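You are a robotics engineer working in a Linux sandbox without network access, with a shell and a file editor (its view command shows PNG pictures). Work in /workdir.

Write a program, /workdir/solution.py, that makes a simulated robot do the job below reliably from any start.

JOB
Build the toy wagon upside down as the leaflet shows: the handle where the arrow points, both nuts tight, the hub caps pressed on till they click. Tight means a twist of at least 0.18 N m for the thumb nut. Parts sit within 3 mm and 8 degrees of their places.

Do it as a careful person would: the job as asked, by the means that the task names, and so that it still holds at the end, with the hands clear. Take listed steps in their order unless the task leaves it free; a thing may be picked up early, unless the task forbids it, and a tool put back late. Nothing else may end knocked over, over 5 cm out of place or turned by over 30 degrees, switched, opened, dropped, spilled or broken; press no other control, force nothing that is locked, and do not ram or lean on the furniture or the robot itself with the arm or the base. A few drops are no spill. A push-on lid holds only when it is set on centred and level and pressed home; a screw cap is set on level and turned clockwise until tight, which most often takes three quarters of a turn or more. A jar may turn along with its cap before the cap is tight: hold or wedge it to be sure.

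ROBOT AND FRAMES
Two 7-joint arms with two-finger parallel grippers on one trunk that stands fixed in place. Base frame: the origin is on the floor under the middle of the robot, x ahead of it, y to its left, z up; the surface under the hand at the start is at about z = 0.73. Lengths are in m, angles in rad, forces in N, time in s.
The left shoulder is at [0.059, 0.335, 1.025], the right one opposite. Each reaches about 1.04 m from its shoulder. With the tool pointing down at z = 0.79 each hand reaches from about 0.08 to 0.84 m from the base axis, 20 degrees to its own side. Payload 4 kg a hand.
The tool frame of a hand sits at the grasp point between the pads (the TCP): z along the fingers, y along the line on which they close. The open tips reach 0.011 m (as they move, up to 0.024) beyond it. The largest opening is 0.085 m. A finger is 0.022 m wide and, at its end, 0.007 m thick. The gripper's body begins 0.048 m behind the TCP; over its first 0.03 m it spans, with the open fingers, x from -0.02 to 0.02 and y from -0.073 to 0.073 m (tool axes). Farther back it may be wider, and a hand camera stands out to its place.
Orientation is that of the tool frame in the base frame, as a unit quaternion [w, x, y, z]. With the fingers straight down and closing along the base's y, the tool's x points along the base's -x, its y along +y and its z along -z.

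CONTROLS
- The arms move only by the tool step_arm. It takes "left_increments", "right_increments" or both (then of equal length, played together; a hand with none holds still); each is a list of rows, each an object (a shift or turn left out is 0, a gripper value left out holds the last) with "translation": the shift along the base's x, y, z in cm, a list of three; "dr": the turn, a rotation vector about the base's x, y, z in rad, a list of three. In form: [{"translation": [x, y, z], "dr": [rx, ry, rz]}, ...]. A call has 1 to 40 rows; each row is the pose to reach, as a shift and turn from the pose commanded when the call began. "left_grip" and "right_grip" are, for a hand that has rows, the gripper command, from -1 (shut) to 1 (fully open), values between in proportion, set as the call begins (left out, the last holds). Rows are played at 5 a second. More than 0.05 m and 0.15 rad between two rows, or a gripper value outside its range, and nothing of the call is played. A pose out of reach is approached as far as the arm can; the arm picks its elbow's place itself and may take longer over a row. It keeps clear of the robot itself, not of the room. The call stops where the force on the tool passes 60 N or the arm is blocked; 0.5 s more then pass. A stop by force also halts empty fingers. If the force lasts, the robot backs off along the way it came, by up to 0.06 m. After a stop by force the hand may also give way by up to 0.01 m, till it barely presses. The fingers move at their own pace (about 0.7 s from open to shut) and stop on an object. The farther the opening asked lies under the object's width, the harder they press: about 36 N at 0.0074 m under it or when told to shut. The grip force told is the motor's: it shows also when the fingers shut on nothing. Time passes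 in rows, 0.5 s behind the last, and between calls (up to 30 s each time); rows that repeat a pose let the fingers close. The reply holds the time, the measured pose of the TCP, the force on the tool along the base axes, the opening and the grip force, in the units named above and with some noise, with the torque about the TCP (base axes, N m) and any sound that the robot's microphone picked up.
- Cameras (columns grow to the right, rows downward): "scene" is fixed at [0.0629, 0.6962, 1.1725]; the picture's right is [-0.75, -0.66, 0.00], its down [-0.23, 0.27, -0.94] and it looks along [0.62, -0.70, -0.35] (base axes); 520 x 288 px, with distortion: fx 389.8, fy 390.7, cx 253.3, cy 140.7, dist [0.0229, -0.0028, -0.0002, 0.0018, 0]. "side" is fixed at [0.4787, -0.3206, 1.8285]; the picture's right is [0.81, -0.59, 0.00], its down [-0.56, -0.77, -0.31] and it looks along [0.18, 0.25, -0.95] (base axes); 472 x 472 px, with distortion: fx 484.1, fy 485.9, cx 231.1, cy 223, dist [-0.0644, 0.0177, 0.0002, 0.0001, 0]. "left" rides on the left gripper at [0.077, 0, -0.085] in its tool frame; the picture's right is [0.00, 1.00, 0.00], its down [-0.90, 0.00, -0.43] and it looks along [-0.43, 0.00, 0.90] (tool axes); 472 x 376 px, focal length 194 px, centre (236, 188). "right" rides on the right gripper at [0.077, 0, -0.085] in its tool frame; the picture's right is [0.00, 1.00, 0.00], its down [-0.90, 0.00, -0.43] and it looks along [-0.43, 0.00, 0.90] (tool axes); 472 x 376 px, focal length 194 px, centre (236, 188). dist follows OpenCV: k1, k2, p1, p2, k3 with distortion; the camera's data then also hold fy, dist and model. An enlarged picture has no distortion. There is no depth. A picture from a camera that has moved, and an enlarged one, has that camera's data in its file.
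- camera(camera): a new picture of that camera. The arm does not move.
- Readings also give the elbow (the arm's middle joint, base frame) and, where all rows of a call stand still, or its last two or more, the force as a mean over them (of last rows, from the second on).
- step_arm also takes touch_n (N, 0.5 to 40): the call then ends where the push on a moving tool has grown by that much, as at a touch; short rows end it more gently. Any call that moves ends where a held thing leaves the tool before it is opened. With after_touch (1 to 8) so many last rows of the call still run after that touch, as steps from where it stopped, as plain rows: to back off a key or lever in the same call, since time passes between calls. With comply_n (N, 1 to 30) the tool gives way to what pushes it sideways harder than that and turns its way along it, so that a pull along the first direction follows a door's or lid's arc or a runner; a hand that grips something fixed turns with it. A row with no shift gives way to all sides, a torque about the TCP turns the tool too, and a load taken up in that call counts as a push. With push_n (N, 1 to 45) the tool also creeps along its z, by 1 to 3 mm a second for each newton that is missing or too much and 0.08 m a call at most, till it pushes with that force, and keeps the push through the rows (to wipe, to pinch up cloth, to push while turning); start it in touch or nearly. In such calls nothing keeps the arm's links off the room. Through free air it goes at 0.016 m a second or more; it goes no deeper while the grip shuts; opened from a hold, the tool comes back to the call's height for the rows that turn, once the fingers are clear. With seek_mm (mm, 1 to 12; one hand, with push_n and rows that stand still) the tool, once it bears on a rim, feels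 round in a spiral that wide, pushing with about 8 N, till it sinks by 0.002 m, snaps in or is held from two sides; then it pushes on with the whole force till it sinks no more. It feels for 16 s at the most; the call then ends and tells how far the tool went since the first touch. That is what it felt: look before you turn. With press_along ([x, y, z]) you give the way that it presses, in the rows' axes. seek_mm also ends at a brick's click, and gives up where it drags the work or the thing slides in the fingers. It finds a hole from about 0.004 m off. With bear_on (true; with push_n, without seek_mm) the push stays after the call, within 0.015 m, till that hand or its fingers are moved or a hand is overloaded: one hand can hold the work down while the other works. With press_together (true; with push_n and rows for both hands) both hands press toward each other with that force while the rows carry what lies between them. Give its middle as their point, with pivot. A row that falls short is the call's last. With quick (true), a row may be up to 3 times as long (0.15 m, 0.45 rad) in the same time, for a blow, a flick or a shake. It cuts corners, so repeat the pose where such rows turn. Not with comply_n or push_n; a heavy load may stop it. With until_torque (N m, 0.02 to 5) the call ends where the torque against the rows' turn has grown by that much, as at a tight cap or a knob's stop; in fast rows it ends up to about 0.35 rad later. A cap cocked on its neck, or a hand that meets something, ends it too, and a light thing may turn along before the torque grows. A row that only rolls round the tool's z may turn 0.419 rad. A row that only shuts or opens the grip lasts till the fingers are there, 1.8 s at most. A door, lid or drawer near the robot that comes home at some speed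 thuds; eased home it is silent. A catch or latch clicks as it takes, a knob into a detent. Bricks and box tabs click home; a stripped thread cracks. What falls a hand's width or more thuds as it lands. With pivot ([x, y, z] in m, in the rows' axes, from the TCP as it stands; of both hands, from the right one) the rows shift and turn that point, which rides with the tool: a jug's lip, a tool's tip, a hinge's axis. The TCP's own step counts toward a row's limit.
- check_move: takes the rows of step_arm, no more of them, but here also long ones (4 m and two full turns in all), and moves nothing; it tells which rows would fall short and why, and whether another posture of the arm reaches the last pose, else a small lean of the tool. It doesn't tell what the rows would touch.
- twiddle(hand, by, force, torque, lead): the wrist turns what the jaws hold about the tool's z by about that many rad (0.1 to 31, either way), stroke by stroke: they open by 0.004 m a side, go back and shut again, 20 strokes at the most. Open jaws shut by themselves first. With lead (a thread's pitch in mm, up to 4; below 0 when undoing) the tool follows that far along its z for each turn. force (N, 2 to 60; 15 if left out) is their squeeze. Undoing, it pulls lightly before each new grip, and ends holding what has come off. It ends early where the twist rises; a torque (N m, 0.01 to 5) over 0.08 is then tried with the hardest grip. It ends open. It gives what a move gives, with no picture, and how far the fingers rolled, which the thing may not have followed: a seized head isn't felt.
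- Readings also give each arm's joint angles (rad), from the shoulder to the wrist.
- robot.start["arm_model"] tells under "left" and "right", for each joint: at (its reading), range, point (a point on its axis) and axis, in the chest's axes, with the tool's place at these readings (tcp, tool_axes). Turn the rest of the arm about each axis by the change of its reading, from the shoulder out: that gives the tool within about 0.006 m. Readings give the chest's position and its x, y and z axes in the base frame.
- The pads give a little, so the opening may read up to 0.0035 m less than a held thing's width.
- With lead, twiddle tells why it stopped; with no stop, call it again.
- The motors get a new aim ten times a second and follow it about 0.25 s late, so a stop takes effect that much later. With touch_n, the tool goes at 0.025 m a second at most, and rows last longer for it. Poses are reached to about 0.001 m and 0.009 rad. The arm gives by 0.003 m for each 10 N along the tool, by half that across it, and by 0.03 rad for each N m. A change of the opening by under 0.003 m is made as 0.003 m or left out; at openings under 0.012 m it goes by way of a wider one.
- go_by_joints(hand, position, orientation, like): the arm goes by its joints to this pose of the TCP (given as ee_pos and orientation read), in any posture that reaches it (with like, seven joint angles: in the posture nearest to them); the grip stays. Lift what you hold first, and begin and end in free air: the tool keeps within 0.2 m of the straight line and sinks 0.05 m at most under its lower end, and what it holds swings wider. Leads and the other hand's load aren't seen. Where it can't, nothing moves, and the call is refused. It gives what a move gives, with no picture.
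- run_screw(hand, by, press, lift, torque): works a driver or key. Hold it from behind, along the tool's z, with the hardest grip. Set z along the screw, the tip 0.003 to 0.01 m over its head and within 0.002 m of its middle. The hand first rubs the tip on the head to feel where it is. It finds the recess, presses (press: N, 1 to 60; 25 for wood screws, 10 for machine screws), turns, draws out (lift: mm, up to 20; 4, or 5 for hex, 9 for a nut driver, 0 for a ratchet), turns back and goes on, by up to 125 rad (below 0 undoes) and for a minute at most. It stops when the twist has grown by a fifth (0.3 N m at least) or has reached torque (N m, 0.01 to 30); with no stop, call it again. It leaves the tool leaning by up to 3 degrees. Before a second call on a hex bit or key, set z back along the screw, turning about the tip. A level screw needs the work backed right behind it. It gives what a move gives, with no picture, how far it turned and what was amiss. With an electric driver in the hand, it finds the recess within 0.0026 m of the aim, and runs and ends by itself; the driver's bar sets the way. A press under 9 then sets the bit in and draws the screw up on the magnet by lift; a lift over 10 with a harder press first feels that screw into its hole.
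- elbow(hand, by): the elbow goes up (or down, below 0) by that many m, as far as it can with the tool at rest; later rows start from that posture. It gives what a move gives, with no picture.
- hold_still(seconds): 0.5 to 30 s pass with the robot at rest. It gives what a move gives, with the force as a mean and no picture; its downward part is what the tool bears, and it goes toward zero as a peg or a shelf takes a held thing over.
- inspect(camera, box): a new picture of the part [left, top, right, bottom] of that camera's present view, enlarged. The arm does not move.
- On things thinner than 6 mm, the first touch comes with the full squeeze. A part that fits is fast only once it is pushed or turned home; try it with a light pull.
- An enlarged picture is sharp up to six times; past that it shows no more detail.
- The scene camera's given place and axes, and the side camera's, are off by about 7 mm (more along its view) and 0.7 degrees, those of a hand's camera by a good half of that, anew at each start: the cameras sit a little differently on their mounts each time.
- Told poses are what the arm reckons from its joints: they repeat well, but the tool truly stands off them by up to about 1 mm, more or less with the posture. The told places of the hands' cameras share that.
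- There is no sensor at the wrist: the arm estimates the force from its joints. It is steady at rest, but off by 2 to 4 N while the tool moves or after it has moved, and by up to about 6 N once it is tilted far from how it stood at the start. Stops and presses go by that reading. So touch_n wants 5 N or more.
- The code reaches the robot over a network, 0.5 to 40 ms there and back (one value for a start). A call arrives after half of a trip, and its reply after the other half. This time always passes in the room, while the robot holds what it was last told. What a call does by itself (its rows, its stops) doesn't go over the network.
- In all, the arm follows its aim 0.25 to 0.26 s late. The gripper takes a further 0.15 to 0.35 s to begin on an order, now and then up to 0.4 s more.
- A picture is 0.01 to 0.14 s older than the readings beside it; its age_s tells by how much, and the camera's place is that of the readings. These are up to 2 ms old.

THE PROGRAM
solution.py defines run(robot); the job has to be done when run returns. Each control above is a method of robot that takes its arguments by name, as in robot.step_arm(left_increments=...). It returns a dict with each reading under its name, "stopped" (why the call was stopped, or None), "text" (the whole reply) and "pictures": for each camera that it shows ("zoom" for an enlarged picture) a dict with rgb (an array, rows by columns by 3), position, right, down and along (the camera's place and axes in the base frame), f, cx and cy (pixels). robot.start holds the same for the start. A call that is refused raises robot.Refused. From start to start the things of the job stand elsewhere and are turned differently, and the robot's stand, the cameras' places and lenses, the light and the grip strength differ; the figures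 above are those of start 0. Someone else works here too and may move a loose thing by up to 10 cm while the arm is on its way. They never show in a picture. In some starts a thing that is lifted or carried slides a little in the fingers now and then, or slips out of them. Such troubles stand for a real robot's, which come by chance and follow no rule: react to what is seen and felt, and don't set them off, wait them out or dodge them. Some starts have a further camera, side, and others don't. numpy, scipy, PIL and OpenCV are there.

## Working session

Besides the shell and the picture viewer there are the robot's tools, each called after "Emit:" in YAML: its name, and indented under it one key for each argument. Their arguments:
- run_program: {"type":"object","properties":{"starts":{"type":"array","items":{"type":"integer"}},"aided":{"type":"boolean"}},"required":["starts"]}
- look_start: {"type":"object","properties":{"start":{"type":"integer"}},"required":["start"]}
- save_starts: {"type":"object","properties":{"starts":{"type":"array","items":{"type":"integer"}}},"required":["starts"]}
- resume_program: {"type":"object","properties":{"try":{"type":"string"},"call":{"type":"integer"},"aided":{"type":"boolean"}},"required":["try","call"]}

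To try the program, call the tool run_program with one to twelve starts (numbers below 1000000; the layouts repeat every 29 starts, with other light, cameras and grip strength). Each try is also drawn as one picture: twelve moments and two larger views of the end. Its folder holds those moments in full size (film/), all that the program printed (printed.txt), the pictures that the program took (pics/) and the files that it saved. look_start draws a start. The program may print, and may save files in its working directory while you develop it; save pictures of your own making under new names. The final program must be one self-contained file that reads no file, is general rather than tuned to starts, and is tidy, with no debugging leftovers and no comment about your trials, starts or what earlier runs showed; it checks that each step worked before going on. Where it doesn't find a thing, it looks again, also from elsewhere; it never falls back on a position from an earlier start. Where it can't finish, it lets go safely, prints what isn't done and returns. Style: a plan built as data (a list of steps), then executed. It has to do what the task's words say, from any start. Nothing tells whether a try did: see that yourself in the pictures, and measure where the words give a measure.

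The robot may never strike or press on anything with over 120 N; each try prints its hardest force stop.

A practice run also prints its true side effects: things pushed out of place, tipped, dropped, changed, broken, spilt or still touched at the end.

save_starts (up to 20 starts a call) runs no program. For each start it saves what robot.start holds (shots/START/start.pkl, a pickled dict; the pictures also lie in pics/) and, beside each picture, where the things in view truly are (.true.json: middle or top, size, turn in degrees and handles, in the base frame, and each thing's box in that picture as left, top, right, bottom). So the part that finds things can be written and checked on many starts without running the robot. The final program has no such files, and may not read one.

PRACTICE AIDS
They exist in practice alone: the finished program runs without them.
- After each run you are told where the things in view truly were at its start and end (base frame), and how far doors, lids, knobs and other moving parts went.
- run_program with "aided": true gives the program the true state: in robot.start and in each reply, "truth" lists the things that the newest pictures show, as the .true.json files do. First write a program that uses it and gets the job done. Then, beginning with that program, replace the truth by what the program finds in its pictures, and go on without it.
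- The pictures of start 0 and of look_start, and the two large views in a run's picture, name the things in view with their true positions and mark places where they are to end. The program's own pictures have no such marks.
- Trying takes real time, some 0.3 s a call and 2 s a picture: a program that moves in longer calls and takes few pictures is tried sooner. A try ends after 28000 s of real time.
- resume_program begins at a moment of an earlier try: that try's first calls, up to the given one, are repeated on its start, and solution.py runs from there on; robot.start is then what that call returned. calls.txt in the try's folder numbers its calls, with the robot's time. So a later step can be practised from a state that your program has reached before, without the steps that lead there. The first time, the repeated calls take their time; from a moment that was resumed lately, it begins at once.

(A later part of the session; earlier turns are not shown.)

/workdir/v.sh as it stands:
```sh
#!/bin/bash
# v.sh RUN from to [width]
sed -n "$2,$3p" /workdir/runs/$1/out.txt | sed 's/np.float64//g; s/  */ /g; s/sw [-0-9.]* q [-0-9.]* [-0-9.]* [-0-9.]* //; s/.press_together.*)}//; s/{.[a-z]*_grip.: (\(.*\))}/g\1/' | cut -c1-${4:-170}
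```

View /workdir/runs/026_start102/film.png

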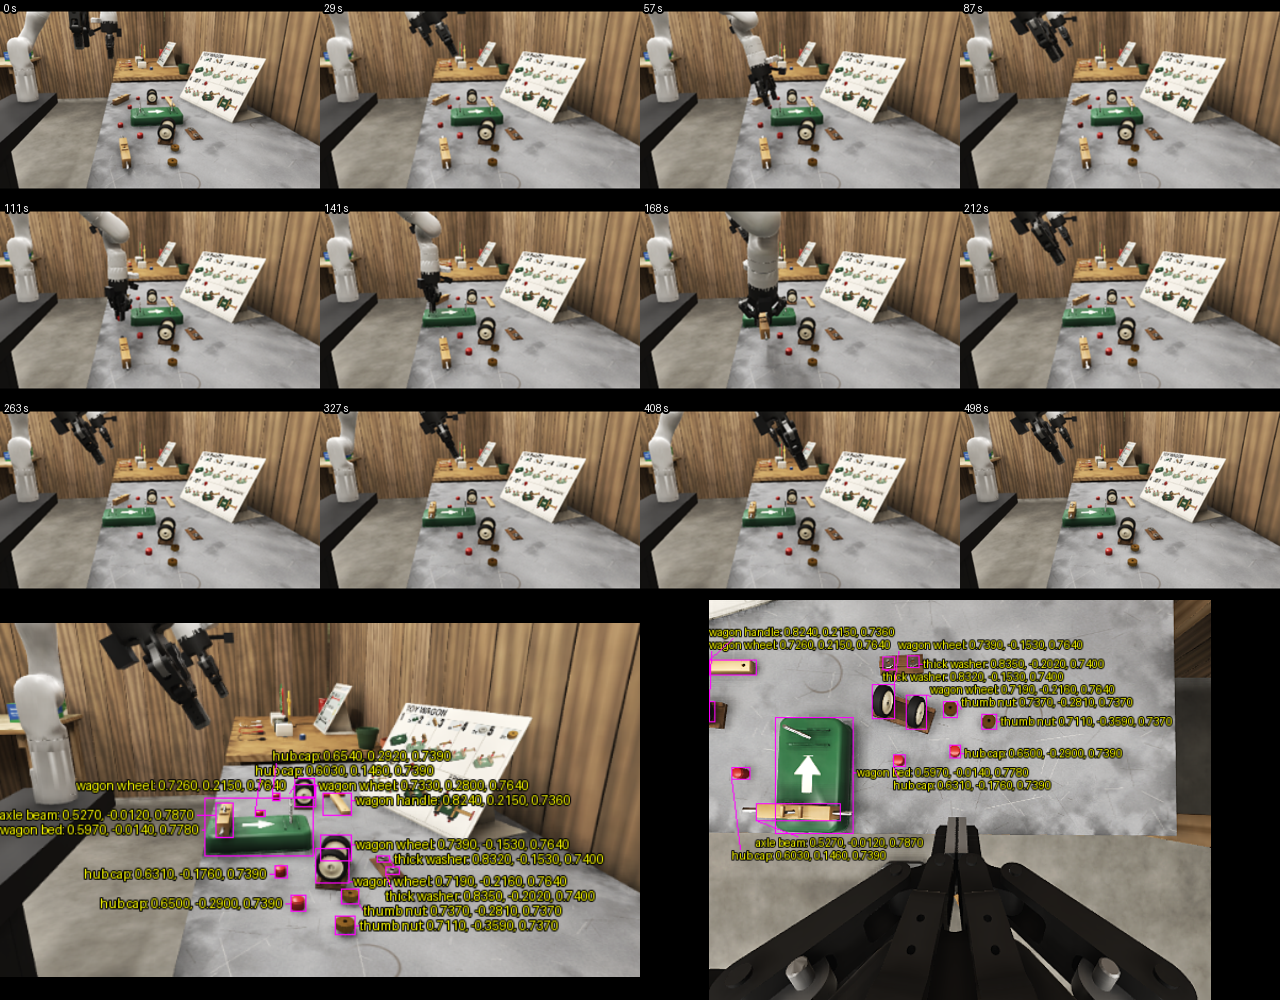

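```bash
cd /workdir && ls runs | tail -12 && ./v.sh 026_start102 95 155 240
```

```text
025_start69
025_start70
025_start71
025_start73
026_start102
026_start72
026_start74
026_start75
026_start76
026_start77
026_start87
026_start94
 fit19 check_load beam_edges sup 0.94 n 54 at [527.2 -17.5 831.1] d [-0.3 -2.5 4.1] dr [-6.4 -0.2 0.1]
 #117 174s line_up 4 r [527.2 -18.2 849. ] F [ 0.8 -0.9 -1.2] w 24.1/34 
 #118 175s push_on 15 r [527.6 -18.3 848.2] F [ 0.3 -1.1 -0.7] w 24.1/35 row 4 (right hand): TOUCH 
 #119 177s push_on 15 r [528.5 -17.5 833.4] F [-1.1 0.1 -1.1] w 24.1/34 row 7 (right hand): TOUCH 
 #120 178s push_on 4 r [527.1 -18.8 855.7] F [ 0.3 -1.4 -4.6] w 24.1/35 
line_up [#120 cpu 40 real 265]
 #121 180s travel 2 r [527.8 -17.5 856.4] F [-0.9 -1.2 -4. ] w 24.1/36 
 #122 180s travel 2 r [498. -17.5 856.5] F [ 0.5 -1. -2.8] w 24.1/35 
 fit20 line_up bed_edges sup 1.00 n 104 at [597.3 -14.5 729.9] d [-0.5 1.4 -0.1] dr [ 0. 0. -0.4]
 #124 181s travel 2 r [527.2 -16.7 855.9] F [-0.4 -1.3 -1.5] w 24.1/35 
 fit21 check_load beam_edges sup 0.93 n 54 at [527. -13.8 826.7] d [ 0.3 -0. -0.1] dr [-0. 0. -0.]
 fit22 check_load beam_edges sup 0.94 n 54 at [526.9 -14.6 828.4] d [ 0.2 -0.8 1.6] dr [-2.2 0.4 -0.1]
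 #126 183s line_up 3 r [528.1 -15.6 849.1] F [-0.1 -2. -3.1] w 24.1/35 
 #127 184s push_on 15 r [527.7 -16. 848.5] F [ 1.4 -1.9 -0.4] w 24.1/35 row 3 (right hand): TOUCH 
 #128 185s push_on 15 r [527.4 -16.1 848.2] F [-2. -2.7 -1.2] w 24.1/34 row 3 (right hand): TOUCH 
 #129 186s push_on 2 r [526.8 -16.3 856.6] F [ 0.2 0.1 -3.4] w 24.1/35 
line_up [#129 cpu 40 real 278]
 #130 187s travel 2 r [527.6 -18.2 856.1] F [ 2.1 -1.2 -4.7] w 24.1/35 
 #131 188s travel 2 r [498.3 -17.9 856.1] F [ 1.3 -1.2 -3. ] w 24.1/35 
 fit23 line_up bed_edges sup 1.00 n 104 at [597.3 -14.7 729.9] d [-0.5 1.1 -0.1] dr [ 0. 0. -0.4]
 #133 189s travel 2 r [527.4 -16.7 856.1] F [ 1.3 -0.4 -2.7] w 24.1/35 
 fit24 check_load beam_edges sup 0.94 n 54 at [527.5 -13.2 827. ] d [0.1 0.3 0.1] dr [-0. 0. -0.]
 fit25 check_load beam_edges sup 0.96 n 54 at [527.4 -13.7 828. ] d [ 0.1 -0.1 1. ] dr [-1.2 0.2 -0. ]
 #135 190s line_up 3 r [527.3 -16.6 848.8] F [ 0.1 -2.2 -2. ] w 24.1/35 
 #136 192s push_on 14 r [526.4 -16.2 832.9] F [-0.1 -0.7 -0.1] w 24.1/35 row 6 (right hand): TOUCH 
 #137 193s push_on 11 r [527.2 -16.9 832.3] F [-0.2 -2.3 -1.3] w 24.1/34 row 4 (right hand): TOUCH 
 #138 195s push_on 4 r [527.8 -17.1 856.9] F [-2.8 -1. -4. ] w 24.1/35 
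TROUBLE fit_part the rear beam stuck 33 mm short
recover [#138 cpu 40 real 295]
 #139 197s travel 9 r [ 574.1 -295.2 843.7] F [ 1.7 -0.4 -1.3] w 24.1/34 
 #140 199s travel 4 r [ 575.1 -294.4 784.3] F [ 0.2 -0.6 -1.2] w 24.1/35 
 #141 201s recover 8 r [ 575.4 -293.6 762.8] F [ 0.1 -2.1 0.5] w 24.1/35 row 8 (right hand): TOUCH 
 #142 202s recover 3 r [ 575.4 -294.3 762.7] F [-0.2 -1.3 -0.8] w 24.1/34 row 3 (right hand): TOUCH 
 #143 204s recover 6 r [ 575.4 -294.3 762.6] F [-0.3 -1.6 -1.2] w 36.3/0 g-0.15 
 #144 206s recover 3 r [ 575.3 -294. 807.9] F [ 0.5 -1.6 -1.7] w 36.3/0 
 #145 210s travel 17 r [ 515. -300. 1040.] F [ 2.1 -0.2 -1.1] w 36.3/0 
survey [#145 cpu 40 real 316]
 ov12 x1 ids 3 bed [596.7 -13.5] -1.6 bias [-0.5 1.1 0.1] 
review [#150 cpu 45 real 326]
 exam0 rear beam on=False sup 0.00 n 138 off [0. 0. 0.] [0. 0. 0.]
fit_part rear beam [#152 cpu 45 real 328]
pick right beam [ 575.2 -290.4 730. ] [1.66, 0.45, -0.0] -> [526.7 -11.6 770. ] [1.54, 0.45, -0.0] score 0.42 [#152 cpu 46 real 329]
 #153 217s grasp 6 r [ 515.2 -300. 1039.6] F [ 2. -0.2 -1.2] w 36.3/0 g-0.15 
 #154 221s travel 17 r [ 574.9 -292.6 808.4] F [ 0.2 0.2 -0.9] w 36.3/0 
 fit26 pick beam_edges sup 1.00 n 80 at [ 574.8 -290.5 730.3] d [-0.4 -0.1 0.2] dr [ 0. 0. -0.]
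 #156 224s grasp 13 r [ 574.8 -291.2 767.6] F [-0.4 1.4 0.1] w 36.3/0 
 #157 225s grasp 2 r [ 575.6 -292.5 764.7] F [ 0.1 -0.5 -0.6] w 36.3/0 
 #158 227s grasp 6 r [ 575.6 -292.5 764.8] F [-0.4 -0.7 -1.1] w 24.1/35 g-1.0 
 #159 229s pick 4 r [ 575. -292.6 784.7] F [ 0.4 1.6 -4.9] w 24.1/35 
line_up [#159 cpu 46 real 343]
 #160 230s travel 5 r [ 575.4 -292.6 854.5] F [ 0.6 0.1 -4. ] w 24.1/35 
 #161 232s travel 9 r [ 551. -151.5 857.4] F [-0.2 -1.4 -1.2] w 0.0/28 row 5 (right hand): the held thing left the tool; the commanded pose is now the measured one 
TROUBLE line_up the beam slipped out of the fingers
recover [#161 cpu 46 real 348]
 #162 233s recover 3 r [ 551.1 -152.2 902.4] F [ 0.3 0. -1.9] w 0.0/28 {'heard': 'thud, thud'} 
 #163 237s travel 16 r [ 515.3 -299.7 1040.2] F [0.1 0. 0.3] w 0.0/28 
survey [#163 cpu 46 real 353]
 #168 243s lookouts 6 l [ 615.4 169.6 1040.5] F [-1.1 -0.5 -1.4] w 85.1/0 
 #169 244s lookouts 6 r [ 614.5 -169.6 1039.8] F [ 0.7 -0.2 0.5] w 0.0/28 
 #172 248s lookouts 7 l [ 664.8 400.1 1039.4] F [-0.2 -1.5 -2.1] w 85.1/0 
 #173 249s lookouts 7 r [ 665.1 -401. 1039.6] F [-0.1 0.7 -0.5] w 0.0/28 
```

```bash
cd /workdir && wc -l dev/*.py && cat dev/80_skills.py
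```

```text
   104 dev/10_math.py
   257 dev/20_vision.py
   163 dev/30_parts.py
   189 dev/40_arm.py
   155 dev/50_cell.py
   198 dev/60_survey.py
   137 dev/70_planner.py
   429 dev/80_skills.py
   110 dev/90_run.py
    39 dev/base0.py
    61 dev/base1.py
    28 dev/e1.py
    40 dev/e2.py
    26 dev/e3.py
   161 dev/harness.py
    18 dev/x1.py
    16 dev/x2.py
    30 dev/x3.py
    16 dev/x4.py
  2177 total


# ---------------------------------------------------------------- handling parts

# How far a held part may be off, along and about the tool's axes: as gripped, and if it has slid.
GRIPPED = vec(1.5 * MM, 0.7 * MM, 1.5 * MM, 0.006, 0.006, 0.006)
SLID = vec(6 * MM, 0.7 * MM, 6 * MM, 0.02, 0.2, 0.02)
HOVER = 45 * MM
ASIDE = sorted((0.03 * vec(*steps) for steps in product(range(-4, 5), range(-4, 5), range(3))), key=norm)


def sight(cell, arm, thing, spread, reach=4 * MM):
    """Fits a thing from the nearest place that shows it well, without turning the hand."""
    points, cloud, here = outline_points(thing.kind.edges, thing.pose), cell.cloud(), arm.pose
    boxes = cell.neighbours(thing)
    best = (cell.in_sight(arm, here, points, boxes) + 0.1, None)
    for shift in ASIDE:
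        if best[0] > 1 - 3 * norm(shift):
            break
        tool = here.shifted(shift)
        score = cell.in_sight(arm, tool, points, boxes) - 3 * norm(shift)
        if score > best[0] and arm.ease(tool) > 0 and cell.room(arm, tool, cloud) > 8 * MM:
            best = (score, tool)
    if best[1] is not None:
        cell.travel(arm, best[1])
    return fit_shape([cell.picture(arm, points, reach + 2 * MM, boxes)], thing.kind.edges, thing.pose, spread, reach)


def trusted(fit, kind):
    if fit.support < GOOD_FIT:
        raise Trouble(f'the {kind.name} is not where it was seen')
    return fit.pose


def close_look(cell, transfer):
    """Where the thing to be taken truly lies; if it lies otherwise than it seemed from afar, that is noted."""
    arm, thing, kind = transfer.arm, transfer.thing, transfer.thing.kind
    fit = sight(cell, arm, Thing(kind, transfer.pose), lying_spread(kind, transfer.pose), 8 * MM)
    cell.things = [other for other in cell.things if other is not thing]
    found = fit.support < 0.8 and thing.seed and identify(cell, Seed(1, arm, thing.middle, thing.pose.yaw), kind)
    if found and (fit.support < GOOD_FIT or max(twin.z @ fit.pose.z for twin in twins(kind, found.pose)) < 0.99):
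        cell.things.append(Thing(kind, found.pose, thing.seed))
        raise Trouble(f'the {kind.name} lies otherwise than it seemed')
    cell.misses += [thing] * (fit.support < GOOD_FIT)
    return trusted(fit, kind)


def grasp(cell, transfer):
    """Shuts the fingers on a thing in the planned hold; returns its pose once they have centred it."""
    arm, kind, hold = transfer.arm, transfer.thing.kind, transfer.hold
    arm.grip(min(hold.width + 2 * CLEAR + 8 * MM * (kind is WHEEL), OPEN))
    cell.travel(arm, (transfer.pose * hold.tool).shifted(HOVER * Z))
    pose = close_look(cell, transfer)
    tool = pose * hold.tool
    if norm(arm.pose.p - tool.p - HOVER * Z) > 0.015:
        cell.travel(arm, tool.shifted(HOVER * Z))
    if arm.creep(tool.shifted((HOVER - 5 * MM) * Z), tool.shifted(4 * MM * Z)) or arm.creep(tool.shifted(-hold.sink * Z)):
        raise Trouble(f'the fingers met something on the way to the {kind.name}')
    arm.grip(0)
    if abs(arm.opening - hold.width + 1.5 * MM) > 4 * MM:
        raise Trouble(f'the fingers did not close on the {kind.name}')
    return pose.shifted((arm.pose.p - tool.p) @ arm.pose.y * arm.pose.y)


def pick(cell, transfer):
    arm = transfer.arm
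    arm.source = grasp(cell, transfer)
    arm.load = Thing(transfer.thing.kind, arm.pose.inverse() * arm.source)
    arm.move(arm.pose.shifted(20 * MM * Z), 0.05)


def check_load(cell, arm):
    """Looks how the part now sits in the fingers."""
    kind, tool = arm.load.kind, arm.pose
    pose, axes, arm.load = tool * arm.load.pose, arm.load.pose.R, None
    view = cell.picture(arm, outline_points(kind.edges, pose), 7 * MM)
    fit = None
    for spread, reach in ((GRIPPED, 2 * MM), (SLID, 7 * MM)):
        trial = fit_shape([view], kind.edges, pose, own_spread(kind, spread, axes), reach)
        fit = trial if fit is None or trial.support > fit.support + 0.1 else fit
    arm.load = Thing(kind, tool.inverse() * (pose if fit.support < GOOD_FIT else fit.pose))
    if fit.support < GOOD_FIT:
        raise Trouble(f'the {kind.name} sits askew in the fingers')


def let_go(cell, arm, away=Z):
    """Opens the fingers a little and draws them clear."""
    arm.load = None
    arm.grip(min(arm.opening + 2 * CLEAR + 2 * MM, OPEN))
    arm.move(arm.pose.shifted(35 * MM * away), 0.06)


def set_down(cell, arm, target):
    """Puts the held part on the table."""
    cell.travel(arm, (target * arm.load.pose.inverse()).shifted(25 * MM * Z))
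    with suppress(Trouble):
        check_load(cell, arm)
    tool = target * arm.load.pose.inverse()
    arm.creep(tool.shifted(20 * MM * Z), tool, touch=6)
    cell.things.append(Thing(arm.load.kind, target))
    let_go(cell, arm)


def carry_out(cell, transfer):
    pick(cell, transfer)
    set_down(cell, transfer.arm, transfer.target)
    cell.park(transfer.arm)


# ---------------------------------------------------------------- bringing the bed within reach

WORKPLACE = upright(vec(0.598, -0.015, TABLE))


def bed_in_reach(bed):
    return norm(bed.p - WORKPLACE.p) < 15 * MM and abs(bed.yaw) < 0.1


def towed(bed, end):
    """The poses that the bed goes through when one bolt is drawn straight to its spot at the workplace."""
    bolt = BOLT_X[end] * X
    start, goal = bed.at(bolt), WORKPLACE.at(bolt)
    trail = -np.sign(bolt[0]) * 0.17 * X   # the point that follows the bolt like a trailer's axle
    poses = [bed]
    for spot in np.linspace(start, goal, int(norm(goal - start) / 0.01) + 2)[1:]:
        yaw = bearing((spot - poses[-1].at(bolt + trail)) * np.sign(bolt[0]))
        poses.append(upright(spot, yaw) * Pose(-bolt))
    return poses


def tows(bed):
    """The bolts to draw, one after the other, to bring the bed to the workplace, each with the bed's way."""
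    found = []
    while not bed_in_reach(bed) and len(found) < 4:
        off = {end: norm(bed.at(x * X) - WORKPLACE.at(x * X)) for end, x in BOLT_X.items()}
        end = 'rear' if off['rear'] > 0.02 and bed.at(BOLT_X['rear'] * X)[0] > 0.54 else max(off, key=off.get)
        found.append((end, towed(bed, end)))
        bed = found[-1][1][-1]
    return found


def slide_bed(cell, end):
    """Draws the bed by one of its bolts to the workplace."""
    bolt, cloud = BOLT_X[end] * X, np.concatenate([thing.cloud for thing in cell.things])
    options = []
    for arm, hold in product(cell.arms, BOLT_HOLDS):
        tools = [hold.tool.shifted(bed.at(bolt)) for bed in (cell.bed, WORKPLACE)]
        ease = min(arm.ease(tool.shifted(h * Z)) for tool in tools for h in (0, 0.07))
        if ease > 0 and min(clearance(tool, 0.03, cloud) for tool in arm.path(*tools, 0.02) + tools) > 10 * MM:
            options.append((ease - hold.cost - 0.2 * abs(arm.wrist_joints(tools[0])[2]), arm, hold))
    if not options:
        raise Trouble('no hand can take the bed by a bolt')
    _, arm, hold = max(options, key=lambda option: option[0])
    arm.grip(0.03)
    cell.travel(arm, hold.tool.shifted(cell.bed.at(bolt) + 0.06 * Z))
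    cell.bed = flat(trusted(sight(cell, arm, Thing(BED, cell.bed), ON_TABLE), BED))
    arm.move(hold.tool.shifted(cell.bed.at(bolt) + 0.06 * Z))
    arm.move(hold.tool.shifted(cell.bed.at(bolt)), 0.06)
    arm.grip(0)
    arm.move(hold.tool.shifted(WORKPLACE.at(bolt)), 0.05)
    cell.bed = towed(cell.bed, end)[-1]
    let_go(cell, arm)
    cell.park(arm)


# ---------------------------------------------------------------- fitting parts

STAND_OFF = 8 * MM     # how far off the wagon a helping hand comes down
TIGHT = 0.3            # N m
DRAG = 3 * MM          # how far the arm gives when a part rubs on its axle
GIVE = 0.8 * MM        # how far a hand's aim lies beyond what it presses sideways, for each newton
WHEEL_SAG = 0.4 * MM   # how far a wheel hangs below the middle of its axle
BEAM_EDGE = 12 * MM * X   # where the handle leaves its beam
SPINNING_HAND = np.concatenate([drum_cloud(0.077, -0.083, 0.024), drum_cloud(0.107, -0.3, -0.083)])
ON_WAGON = vec(3 * MM, 3 * MM, 0.7 * MM, 0.005, 0.005, 0.03)


def landmark(step):
    """The part of the wagon by which a step's part is lined up: its kind, its pose on the bed, and its spread."""
    if step.kind is WHEEL:
        return BEAM, Step(BEAM, step.end).slot, ON_WAGON
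    if step.kind is CAP:
        return WHEEL, Step(WHEEL, step.end, step.side).slot, vec(2 * MM, 3 * MM, 2 * MM, 0.03, 0.03, 0.03)
    return BED, Pose(), ON_TABLE


def line_up(cell, arm, step, slot):
    """Brings the held part just before its bolt or axle, and returns where its slot is as this camera sees it."""
    def before(slot, lead=LEAD_IN):
        return slot.shifted((step.travel + lead) * slot.z) * arm.load.pose.inverse()

    cell.travel(arm, before(cell.bed * slot))
    kind, place, spread = landmark(step)
    pose = trusted(sight(cell, arm, Thing(kind, cell.bed * place), own_spread(kind, spread)), kind)
    if kind is WHEEL:
        off = pose.p + WHEEL_SAG * Z - cell.bed.at(place.p)
        seen = (cell.bed * slot).shifted(off - off @ cell.bed.y * cell.bed.y)
    else:
        seen = pose * place.inverse() * slot
    if norm(arm.pose.p - before(seen).p) > 0.015:
        cell.travel(arm, before(seen))
    check_load(cell, arm)
    arm.creep(before(seen, 6 * MM))
    return seen


def push_on(cell, arm, step, slot, short):
    """Slides the held part along its bolt or axle till it is short of its place by so much."""
    slot = line_up(cell, arm, step, slot)
    tool, way = slot.shifted(short * slot.z) * arm.load.pose.inverse(), step.travel - short
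    beyond = DRAG if step.side or step.kind is NUT else 0
    arm.creep(tool.shifted((way + 2 * MM) * slot.z), tool.shifted(-beyond * slot.z), touch=6, step=min(way / 3, 4 * MM))
    left = (arm.pose.p - tool.p) @ slot.z
    if left > min(0.6 * way, 6 * MM):
        arm.move(tool.shifted((way + LEAD_IN) * slot.z), 0.05)
        raise Trouble(f'the {step} stuck {left / MM:.0f} mm short')


def brace(cell, arm, tools, way, keep_off):
    """Brings an arm's shut fingers just before the wagon, to go on along a way, at the best of some poses."""
    cloud = cell.cloud()

    def score(tool):
        before = tool.shifted(-STAND_OFF * way)
        ease = min(arm.ease(tool), arm.ease(before.shifted(0.04 * Z)))
        room = ease > 0 and min(clearance(before, 0, cloud) / (5 * MM), clearance(tool, 0, keep_off) / (25 * MM), 1)
        return ease + 2 * room if room > 0.3 else -1

    tool = max(tools, key=score)
    if score(tool) < 0:
        raise Trouble(f'the {arm.name} hand has no room to hold the wagon')
    arm.grip(0)
    cell.travel(arm, tool.shifted(-STAND_OFF * way))
    return tool


def hold_down(cell, arm, step):
    """Presses the bed onto the table, away from the nut that the other hand is to turn."""
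    away = -np.sign(BOLT_X[step.end])
    tools = [cell.bed * pinch((away * x, arm.side * 42, DECK / MM), lean, 0, heading=heading - arm.side * np.pi / 2).tool
             for x in (30, 10, 96) for lean in (0.8, 0.6, 1.0) for heading in (0, 0.35, -0.35, 0.7, -0.7)]
    tool = brace(cell, arm, tools, -Z, cell.other(arm).pose.at(SPINNING_HAND))
    if not arm.creep(tool.shifted(-12 * MM * Z), touch=6, step=2 * MM):
        raise Trouble('the fingers did not meet the bed')
    arm.play([arm.pose] * 8, push_n=14, press_along=[0, 0, -1], bear_on=True)


def back_up(cell, arm, end):
    """Stands an arm's shut fingers just beyond its own end of an axle."""
    cap = Step(CAP, end, arm.name)
    length = CAPPED_END + SNAP * (cap not in cell.fast) if cap in cell.fitted else AXLE_END
    spot = vec(BOLT_X[end], arm.side * (length + PAD + 1 * MM), DECK + AXLE_HEIGHT - 12 * MM) / MM
    tool = cell.bed * pinch(spot, 0.0, 0, heading=arm.side * np.pi / 2).tool
    arm.creep(brace(cell, arm, [tool], -arm.side * cell.bed.y, cell.other(arm).cloud))


def oppose(cell, arm, step):
    """Stands the other hand at the far end of a step's axle."""
    if arm.side * arm.pose.p[1] < 0.05:
        cell.travel(arm, arm.park)
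    back_up(cell, cell.other(arm), step.end)


def stand_back(cell, arm):
    arm.move(arm.pose.shifted(12 * MM * arm.side * cell.bed.y), 0.05)


def tighten(cell, arm, step):
    """Screws down the nut between the fingers while the other hand keeps the bed from turning along."""
    helper, arm.load = cell.other(arm), None
    hold_down(cell, helper, step)
    for _ in range(5):
        stopped = cell.call('twiddle', hand=arm.name, by=25, torque=TIGHT, lead=PITCH / MM)['stopped']
        if stopped:
            break
    arm.move(arm.pose.shifted(0.04 * Z))
    arm.play(arm.path(arm.pose, Pose(arm.park.p, arm.pose.R), 0.04))
    arm.straighten()
    helper.play([helper.pose.shifted(k * 0.015 * Z) for k in (1, 2, 3)])
    if 'torque asked' not in str(stopped):
        raise Trouble(f'the {step} did not come tight')
    cell.fast.add(step)


def squeeze(cell, step):
    """With a hand at each end of an axle, presses ever harder till its loose cap clicks."""
    (left, right), clicks = cell.arms, cell.clicks
    for force in (15, 22, 29, 36, 45):
        stopped = cell.call('step_arm', **left.rows([left.pose] * 7), **right.rows([right.pose] * 7), push_n=force,
                            press_together=True, pivot=list((left.pose.p - right.pose.p) / 2))['stopped']
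        if stopped or cell.clicks > clicks:
            break
    apart = [t * (GIVE * force + 12 * MM) * cell.bed.y for t in np.linspace(0.1, 1, 10)]
    cell.call('step_arm', **left.rows([left.pose.shifted(d) for d in apart]),
              **right.rows([right.pose.shifted(-d) for d in apart]))
    if cell.clicks == clicks:
        raise Trouble(f'the {step} did not click')
    cell.fast.add(step)


def lay_on(cell, arm, step, slot):
    push_on(cell, arm, step, slot, step.drop)
    cell.fitted.append(step)
    let_go(cell, arm)


def screw_on(cell, arm, step, slot):
    push_on(cell, arm, step, slot, THREAD)
    cell.fitted.append(step)
    tighten(cell, arm, step)


def slide_on(cell, arm, step, slot):
    oppose(cell, arm, step)
    lay_on(cell, arm, step, slot)
    stand_back(cell, cell.other(arm))


def press_on(cell, arm, step, slot):
    oppose(cell, arm, step)
    clicks = cell.clicks
    push_on(cell, arm, step, slot, SNAP + 1 * MM)
    cell.fitted.append(step)
    let_go(cell, arm, unit(Z + (cell.bed * slot).z))
    if cell.clicks > clicks:
        cell.fast.add(step)
        stand_back(cell, cell.other(arm))
    else:
        back_up(cell, arm, step.end)
        squeeze(cell, step)


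SEATING = {BEAM: lay_on, HANDLE: lay_on, WASHER: lay_on, NUT: screw_on, WHEEL: slide_on, CAP: press_on}


def take_part(cell, step):
    """Takes the handiest part for a step, if need be by way of a better spot; returns the transfer."""
    for _ in range(4):
        ways = fittings(cell, step)
        parts = [thing for thing in cell.things if thing.kind is step.kind]
        if not ways or not parts:
            raise Trouble(f'no {step.kind.name} is in sight' if ways else f'no hand can reach the place of the {step}')
        transfers = [t for t in (direct_transfer(cell, thing, ways) for thing in parts) if t]
        if transfers:
            transfer = max(transfers, key=lambda t: t.score)
            pick(cell, transfer)
            return transfer
        holds = [(arm, hold) for _, arm, hold, _ in ways]
        staging = next((t for t in (staging_transfer(cell, thing, holds, wagon_room(cell.bed)) for thing in parts) if t), None)
        if staging is None:
            break
        carry_out(cell, staging)
        survey(cell)
    raise Trouble(f'no hand can take the {step.kind.name} the right way')


def fit_part(cell, step):
    transfer = take_part(cell, step)
    arm, slot = transfer.arm, cell.bed.inverse() * transfer.target
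    for last_try in (False, False, True):
        try:
            return SEATING[step.kind](cell, arm, step, slot)
        except Trouble:
            if last_try or not arm.load:
                raise


def mend(cell, step, pose):
    """Finishes a step whose part is on its bolt or axle, but not home."""
    if step.kind is CAP:
        for arm in cell.arms:
            back_up(cell, arm, step.end)
        return squeeze(cell, step)
    cell.fitted.remove(step)
    transfer = direct_transfer(cell, Thing(step.kind, pose), fittings(cell, step))
    cell.fitted.append(step)
    if transfer is None:
        raise Trouble(f'the {step} is not home, and no hand can take it')
    arm = transfer.arm
    if step.side:
        oppose(cell, arm, step)
    held = grasp(cell, transfer)
    if step.kind is NUT:
        return tighten(cell, arm, step)
    slot = max(twins(step.kind, transfer.target), key=lambda twin: np.trace(twin.R.T @ held.R))
    home = Pose(held.p - ((held.p - slot.p) @ slot.z + DRAG) * slot.z, slot.R)
    arm.creep(home * held.inverse() * arm.pose, touch=6, step=2 * MM)
    let_go(cell, arm)
    if step.side:
        stand_back(cell, cell.other(arm))


def examine(cell, step):
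    """Looks for a step's part on the wagon, from several places if it ought to be there; returns its pose, or None."""
    kind, place, expected = step.kind, cell.bed * step.slot, step in cell.fitted
    priors = [place.shifted(out * place.z) for out in np.arange(0, min(step.travel, 0.03), 4 * MM)]
    if kind is HANDLE:   # until its nut is tight it droops over the beam's edge
        priors += [place.turned(droop * place.y, place.at(BEAM_EDGE)) for droop in (0.04, 0.08, 0.12)]
    points = np.concatenate([outline_points(kind.edges, prior) for prior in priors])
    spread = own_spread(kind, vec(0.7 * MM, 0.7 * MM, 3 * MM, 0.02, 0.02, 0.1))
    for _ in lookouts(cell):
        views = []
        for arm in cell.arms:
            if step.side in (None, arm.name):
                views.append(cell.picture(arm, points, 5 * MM, cell.neighbours(Thing(kind, place))))
                views[-1].camera = views[-1].camera.shifted(-arm.bias)
        fit = max((fit_shape(views, kind.edges, prior, spread, 0) for prior in priors),
                  key=lambda fit: fit.support - 10 * norm(fit.pose.p - place.p))
        seen = fit.support > (0.66 if expected else 0.75)
        if seen or not expected:
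            break
    for arm in cell.arms:
        cell.park(arm)
    return fit.pose if seen else None


def is_home(cell, step, pose):
    """Whether a part that shows at a pose on the wagon needs nothing more; its nut will bring a washer down."""
    if pose is None or step.kind in (NUT, CAP) and step not in cell.fast:
        return False
    place = cell.bed * step.slot
    turned = step.kind.drum is None and abs(wrap(pose.yaw - place.yaw)) > 0.1
    seat = BEAM_EDGE * (step.kind is HANDLE)
    return step.kind is WASHER or norm(pose.at(seat) - place.at(seat)) < 3 * MM and not turned


def wagon_room(bed):
    """The space that the finished wagon and the hands at its axles need."""
    return [mm_box((-125, -125, -5), (125, 125, 100)).moved(bed), mm_box((0, -70, -5), (330, 70, 100)).moved(bed)]
```

```bash
cd /workdir && ./v.sh 026_start102 55 97 240; cat dev/30_parts.py
```

```text
 #77 113s travel 7 r [ 650.1 -290.6 785.2] F [ 1. 0.8 -1.1] w 21.5/35 
 #78 114s travel 2 r [ 650.1 -289.3 780.7] F [ 0.1 -1. -0.4] w 21.5/34 
 fit13 check_load cap_edges sup 1.00 n 32 at [ 649.5 -289.5 754.5] d [-0.4 -0.3 -0.2] dr [ 0. -0. -0.]
 fit14 check_load cap_edges sup 1.00 n 31 at [ 649.5 -289.5 754.4] d [-0.5 -0.3 -0.3] dr [ 0.2 -0.4 -0. ]
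 #80 116s set_down 9 r [ 649.9 -290. 756.1] F [0.4 0.7 1.9] w 21.5/35 
 #81 118s let_go 6 r [ 649.9 -290. 756.1] F [0.4 0.6 1.9] w 35.6/0 g-0.16 
 #82 120s let_go 4 r [ 650.2 -290.2 791.6] F [-1.4 0.1 -1.9] w 35.6/0 
 #83 122s travel 9 r [ 515. -300. 1039.5] F [1.7 0.5 1.7] w 35.6/0 
survey [#83 cpu 30 real 184]
 ov8 x1 ids 3 bed [713. -19.9] -1.0 bias [-0.6 1.2 0. ] 
slide_bed [#88 cpu 34 real 197]
 #89 130s slide_bed 6 r [ 515. -299.9 1040. ] F [ 1. -0.2 1. ] w 30.4/0 g-0.29 
 #90 132s travel 10 r [642.4 -18.3 864. ] F [ 0.3 -0.5 -1.9] w 30.4/0 
 fit15 slide_bed bed_edges sup 1.00 n 112 at [713.5 -20.6 730.1] d [ 0.5 -0.7 0.1] dr [ 0. 0. -0.1]
 #92 133s slide_bed 2 r [644. -19.7 865.3] F [-3.3 0. -1.1] w 30.4/0 
 #93 135s slide_bed 7 r [643.9 -19.2 804.4] F [ 0.6 -0.2 0.9] w 30.4/0 
 #94 138s slide_bed 6 r [643.9 -19.2 804.5] F [ 0.9 -0.2 1.1] w 5.6/34 g-1.0 
 #95 141s slide_bed 13 r [527.6 -15.2 803.6] F [ 0.4 -0.2 -0.1] w 5.6/33 
 #96 143s let_go 6 r [527.3 -15. 804.5] F [ 1.5 -0.1 -0.2] w 20.1/0 g-0.54 
 #97 145s let_go 4 r [527.5 -14.8 839.7] F [-0.5 1.4 -1.3] w 20.1/0 
 #98 146s travel 2 r [527.4 -14.9 849.3] F [-0.5 0.1 -1.7] w 20.1/0 
 #99 148s travel 10 r [ 514.9 -300.1 1040.9] F [-0.2 1.3 -1.8] w 20.1/0 
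survey [#99 cpu 35 real 219]
 ov10 x1 ids 2 bed [597.8 -15.9] -0.8 bias [-0.6 1. 0. ] 
fit_part rear beam [#103 cpu 39 real 227]
pick right beam [ 574.9 -291.9 730. ] [1.66, 0.45, -0.0] -> [527.8 -14.9 770. ] [1.56, 0.45, -0.0] score 0.44 [#103 cpu 39 real 227]
 #104 155s grasp 6 r [ 515. -299.6 1040.6] F [ 0. 1.2 -1.9] w 36.0/0 g-0.15 
 #105 159s travel 17 r [ 575.3 -294.1 807.6] F [-0.2 -2.3 -0.4] w 36.0/0 
 fit16 pick beam_edges sup 0.95 n 80 at [ 574.6 -291.6 730.2] d [-0.3 0.3 0.1] dr [ 0. 0. -0.]
 #107 162s grasp 13 r [ 575.3 -292.6 768.2] F [-0.2 1.4 -0.1] w 36.0/0 
 #108 163s grasp 3 r [ 574.6 -293.9 763.4] F [-0.1 0.3 0.3] w 36.0/0 
 #109 165s grasp 6 r [ 574.7 -293.9 763.5] F [0.2 0. 1.3] w 24.1/35 g-1.0 
 #110 166s pick 4 r [ 574. -293.8 783.7] F [ 0.7 0.4 -5. ] w 24.1/36 
line_up [#110 cpu 39 real 243]
 #111 168s travel 5 r [ 574.2 -293.1 854.1] F [ 0.2 -1.3 -2.6] w 24.1/35 
 #112 170s travel 8 r [527.5 -16.7 860.1] F [-1.2 -1.4 -4. ] w 24.1/35 
 #113 172s travel 2 r [498.2 -17.4 860.1] F [ 1. -1. -2.1] w 24.1/35 
 fit17 line_up bed_edges sup 1.00 n 112 at [597.4 -16. 729.9] d [-0.4 -0.1 -0.1] dr [ 0. 0. -0.]
 #115 172s travel 2 r [527.4 -17.4 860.3] F [-0.5 -2.2 -3.2] w 24.1/35 
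 fit18 check_load beam_edges sup 0.83 n 52 at [527.1 -15.6 826.9] d [-0.4 -0.5 -0.1] dr [ 0. -0. 0.]
 fit19 check_load beam_edges sup 0.94 n 54 at [527.2 -17.5 831.1] d [-0.3 -2.5 4.1] dr [-6.4 -0.2 0.1]
 #117 174s line_up 4 r [527.2 -18.2 849. ] F [ 0.8 -0.9 -1.2] w 24.1/34 
 #118 175s push_on 15 r [527.6 -18.3 848.2] F [ 0.3 -1.1 -0.7] w 24.1/35 row 4 (right hand): TOUCH 

# ---------------------------------------------------------------- the kit

TABLE, TABLE_EDGE, TABLE_SIDE = 0.73, 0.48, 0.58
DECK = 40 * MM                                   # top of the upturned bed over the table
BOLT_X = {'rear': -70 * MM, 'front': 70 * MM}    # along the arrow from the bed's middle
BOLT_TOP = {'rear': 84 * MM, 'front': 96 * MM}
BEAM_HEIGHT, BEAM_END = 30 * MM, 64 * MM
AXLE_HEIGHT, AXLE_END, CAPPED_END = 18 * MM, 98 * MM, 102 * MM
SNAP = 2 * MM                                    # the last stretch of a cap's way, which takes force
HANDLE_HEIGHT, CROSSBAR_X = 11 * MM, 150 * MM
WASHER_HEIGHT = 4 * MM
PITCH, THREAD = 1 * MM, 6 * MM                   # a nut's way for one turn, and for all its turns
SIDES = {'left': 1, 'right': -1}
ARROW = MM * np.array([(35.57, 0, 40.5), (-0.33, 25.63, 40.5), (-0.33, 9.3, 40.5), (-35.02, 9.3, 40.5),
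                       (-35.02, -9.3, 40.5), (-0.33, -9.3, 40.5), (-0.33, -25.63, 40.5)])


def mm_box(low, high):
    return Box(*mm(low, high))


def drum_cloud(radius, low, high):
    """Points on the surface of a cylinder along z."""
    ring = circle(1.0, 0.0, None, count=int(radius / MM * 1.5) + 8).points
    walls = [ring * radius + h * Z for h in np.linspace(low, high, int((high - low) / (4 * MM)) + 2)]
    faces = [ring * r + h * Z for r in np.arange(0, radius, 6 * MM) for h in (low, high)]
    return np.concatenate(walls + faces)


def bed_edges(eye):
    return [line(a, b, np.cross(b - a, Z), 'light', count=16) for a, b in zip(ARROW, np.roll(ARROW, -1, axis=0))]


def beam_edges(eye):
    hole = circle(3.3 * MM, 28.4 * MM, 'light', -1, unit(eye)[2] > 0.8, count=24)
    return block_outline(*mm((-63.7, -11.8, 0.2), (63.7, 11.8, 29.7)), eye, 'warm', glancing=0.22) + [hole]


def handle_edges(eye):
    shaft = block_outline(*mm((-13.4, -12, 0), (140, 12, 10.7)), eye, 'warm')
    frame = Pose(vec(CROSSBAR_X, 0, 5.6 * MM), turn(np.pi / 2 * X))
    bar = lathe_outline(mm((5.6, -32.7), (5.6, 32.7)), frame.local(eye), 'red')
    bar = [edge._replace(facing=edge.facing & (np.abs(edge.points[:, 2]) > 15 * MM)) for edge in bar]
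    hole = circle(3.23 * MM, 10.7 * MM, 'light', -1, count=24)
    return [edge for edge in shaft if edge.points[:, 0].min() < 0.13] + placed(bar, frame) + [hole]


def washer_edges(eye):
    hole = circle(3.6 * MM, 2 * MM + np.sign(eye[2]) * 1.5 * MM, None, count=24)
    return ragged(lathe_outline(mm((11.2, 0.6), (11.2, 3.4)), eye, None) + [hole], 0.3 * MM)


def nut_edges(eye):
    hole = circle(3.17 * MM, 14.8 * MM * (eye[2] > 0), None, count=32)
    return ragged(lathe_outline(mm((13.55, 4.6), (13.55, 14.8)), eye, None), 0.35 * MM) + [hole]


def wheel_edges(eye):
    hub = circle(21.05 * MM, 8.08 * MM * np.sign(eye[2]), 'light', 1, abs(unit(eye)[2]) > 0.12, count=72)
    return lathe_outline(mm((25.88, -9), (28.93, -6.47), (28.93, 6.47), (25.88, 9)), eye, 'light', -1) + [hub]


def cap_edges(eye):
    hole = circle(4.5 * MM, 0, 'red', -1, unit(eye)[2] < -0.2, count=24)
    return ragged(lathe_outline(mm((10.94, 0), (10.94, 14.1), (10.05, 15.7), (5, 18)), eye, None) + [hole], 0.1 * MM)


def rack_edges(eye):
    sides = block_outline(*mm((-60, -25.5, 0), (60, 25.5, 10.3)), eye, 'warm')[:4]
    return sides + block_outline(*mm((-60, -20, 0), (60, 20, 3)), eye, 'warm', 3 * MM)[4:8]


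def stand_edges(eye):
    return block_outline(*mm((-44.6, -19.3, 0), (44.6, 19.3, 2.5)), eye, 'warm', 3 * MM)


class Kind:
    """A sort of thing: its edges, its bulk (for round parts their radius and extent along z),
    and the tilts about its x at which it can come to lie, the likeliest first."""

    def __init__(self, name, edges=None, boxes=(), drum=None, tilts=(0.0,), middle=None, spacing=5 * MM):
        self.name, self.edges, self.drum, self.tilts = name, edges, drum and vec(*drum) * MM, tilts
        if drum:
            radius, low, high = self.drum
            self.boxes = [Box(vec(-radius, -radius, low), vec(radius, radius, high))]
            self.cloud = drum_cloud(*self.drum)
        else:
            self.boxes = list(boxes)
            self.cloud = np.concatenate([box.surface(spacing) for box in boxes])
        self.middle = (self.boxes[0].low + self.boxes[0].high) / 2 if middle is None else middle
        self.radius = np.linalg.norm(self.cloud - self.middle, axis=1).max()

    def resting(self, spot, tilt, yaw, floor=TABLE):
        """The pose in which it lies on a floor with its middle over a spot."""
        R = turn(yaw * Z) @ turn(tilt * X)
        return Pose(vec(*(spot[:2] - R[:2] @ self.middle), floor - (self.cloud @ R[2]).min()), R)


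BED = Kind('bed', bed_edges, [mm_box((-110, -60, 0), (110, 60, 40)),
                              mm_box((-73, -3, 40), (-67, 3, 84)), mm_box((67, -3, 40), (73, 3, 96))], middle=DECK * Z)
BEAM = Kind('beam', beam_edges, [mm_box((-64, -12, 0), (64, 12, 30)), mm_box((-98, -4, 14), (98, 4, 22)),
                                 mm_box((14, -10, 30), (19, 10, 35)), mm_box((-19, -10, 30), (-14, 10, 35))],
            tilts=(0, np.pi / 2))
HANDLE = Kind('handle', handle_edges, [mm_box((-13, -12, 0), (150, 12, 11)), mm_box((144, -33, 0), (156, 33, 12))])
WASHER = Kind('washer', washer_edges, drum=(11.3, 0, 4), tilts=(0, 0.37))
NUT = Kind('nut', nut_edges, drum=(13.8, 0, 15))
WHEEL = Kind('wheel', wheel_edges, drum=(29, -9, 9), tilts=(np.pi / 2, 0, 0.45, 1.0))
CAP = Kind('cap', cap_edges, drum=(11, 0, 18), tilts=(0, np.pi, np.pi / 2))
RACK = Kind('rack', rack_edges, [mm_box((-60, -26, 0), (60, 26, 5)),
                                 mm_box((-60, 18, 5), (60, 26, 11)), mm_box((-60, -26, 5), (60, -18, 11))])
STAND = Kind('stand', stand_edges, [mm_box((-45, -20, 0), (45, 20, 4)), mm_box((-45, -6, 4), (45, 6, 8))], spacing=2.5 * MM)
LEAFLET = Kind('leaflet', None, [Box(vec(0, -0.22, 0), vec(0.004, 0.22, 0.28), Pose(R=turn(0.5 * Y)))])


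class Thing:
    def __init__(self, kind, pose, seed=None):
        self.kind, self.pose, self.seed = kind, pose, seed   # the last is the patch by which it was found

    middle = property(lambda self: self.pose.at(self.kind.middle))
    cloud = property(lambda self: self.pose.at(self.kind.cloud))
    boxes = property(lambda self: [box.moved(self.pose) for box in self.kind.boxes])


class Step(namedtuple('Step', 'kind end side', defaults=(None,))):
    """One part to be fitted: at the rear or the front of the bed and, on an axle, left or right."""

    def __str__(self):
        return ' '.join(word for word in (self.end, self.side, self.kind.name) if word)

    @property
    def slot(self):
        """Where the part ends, in the bed's frame; its z points out along the bolt or axle."""
        x = BOLT_X[self.end]
        if self.side:
            out = SIDES[self.side] * Y
            apart = BEAM_END + (9.3 if self.kind is WHEEL else 20.2) * MM
            return Pose(vec(x, 0, DECK + AXLE_HEIGHT) + apart * out, np.stack([Z, np.cross(out, Z), out], axis=1))
        deck = DECK + BEAM_HEIGHT + HANDLE_HEIGHT * (self.end == 'front')
        height = {BEAM: DECK, HANDLE: DECK + BEAM_HEIGHT, WASHER: deck, NUT: deck + WASHER_HEIGHT}[self.kind]
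        return upright(vec(x, 0, height), np.pi / 2 * (self.kind is BEAM))

    @property
    def travel(self):
        """How far the part goes from first meeting its bolt or axle to its place."""
        if self.side:
            return AXLE_END - abs(self.slot.p[1]) - self.kind.drum[1]
        return BOLT_TOP[self.end] - self.slot.p[2]

    @property
    def drop(self):
        """How far short of its place the part is let go; a washer leaves no room for fingers there."""
        return 8 * MM * (self.kind is WASHER)


ENDS = ('rear', 'front')
PLAN = ([Step(BEAM, end) for end in ENDS]
        + [Step(HANDLE, 'front')]
        + [Step(WASHER, end) for end in ENDS]
        + [Step(NUT, end) for end in ENDS]
        + [Step(WHEEL, end, side) for end in ENDS for side in SIDES]
        + [Step(CAP, end, side) for end in ENDS for side in SIDES])
```

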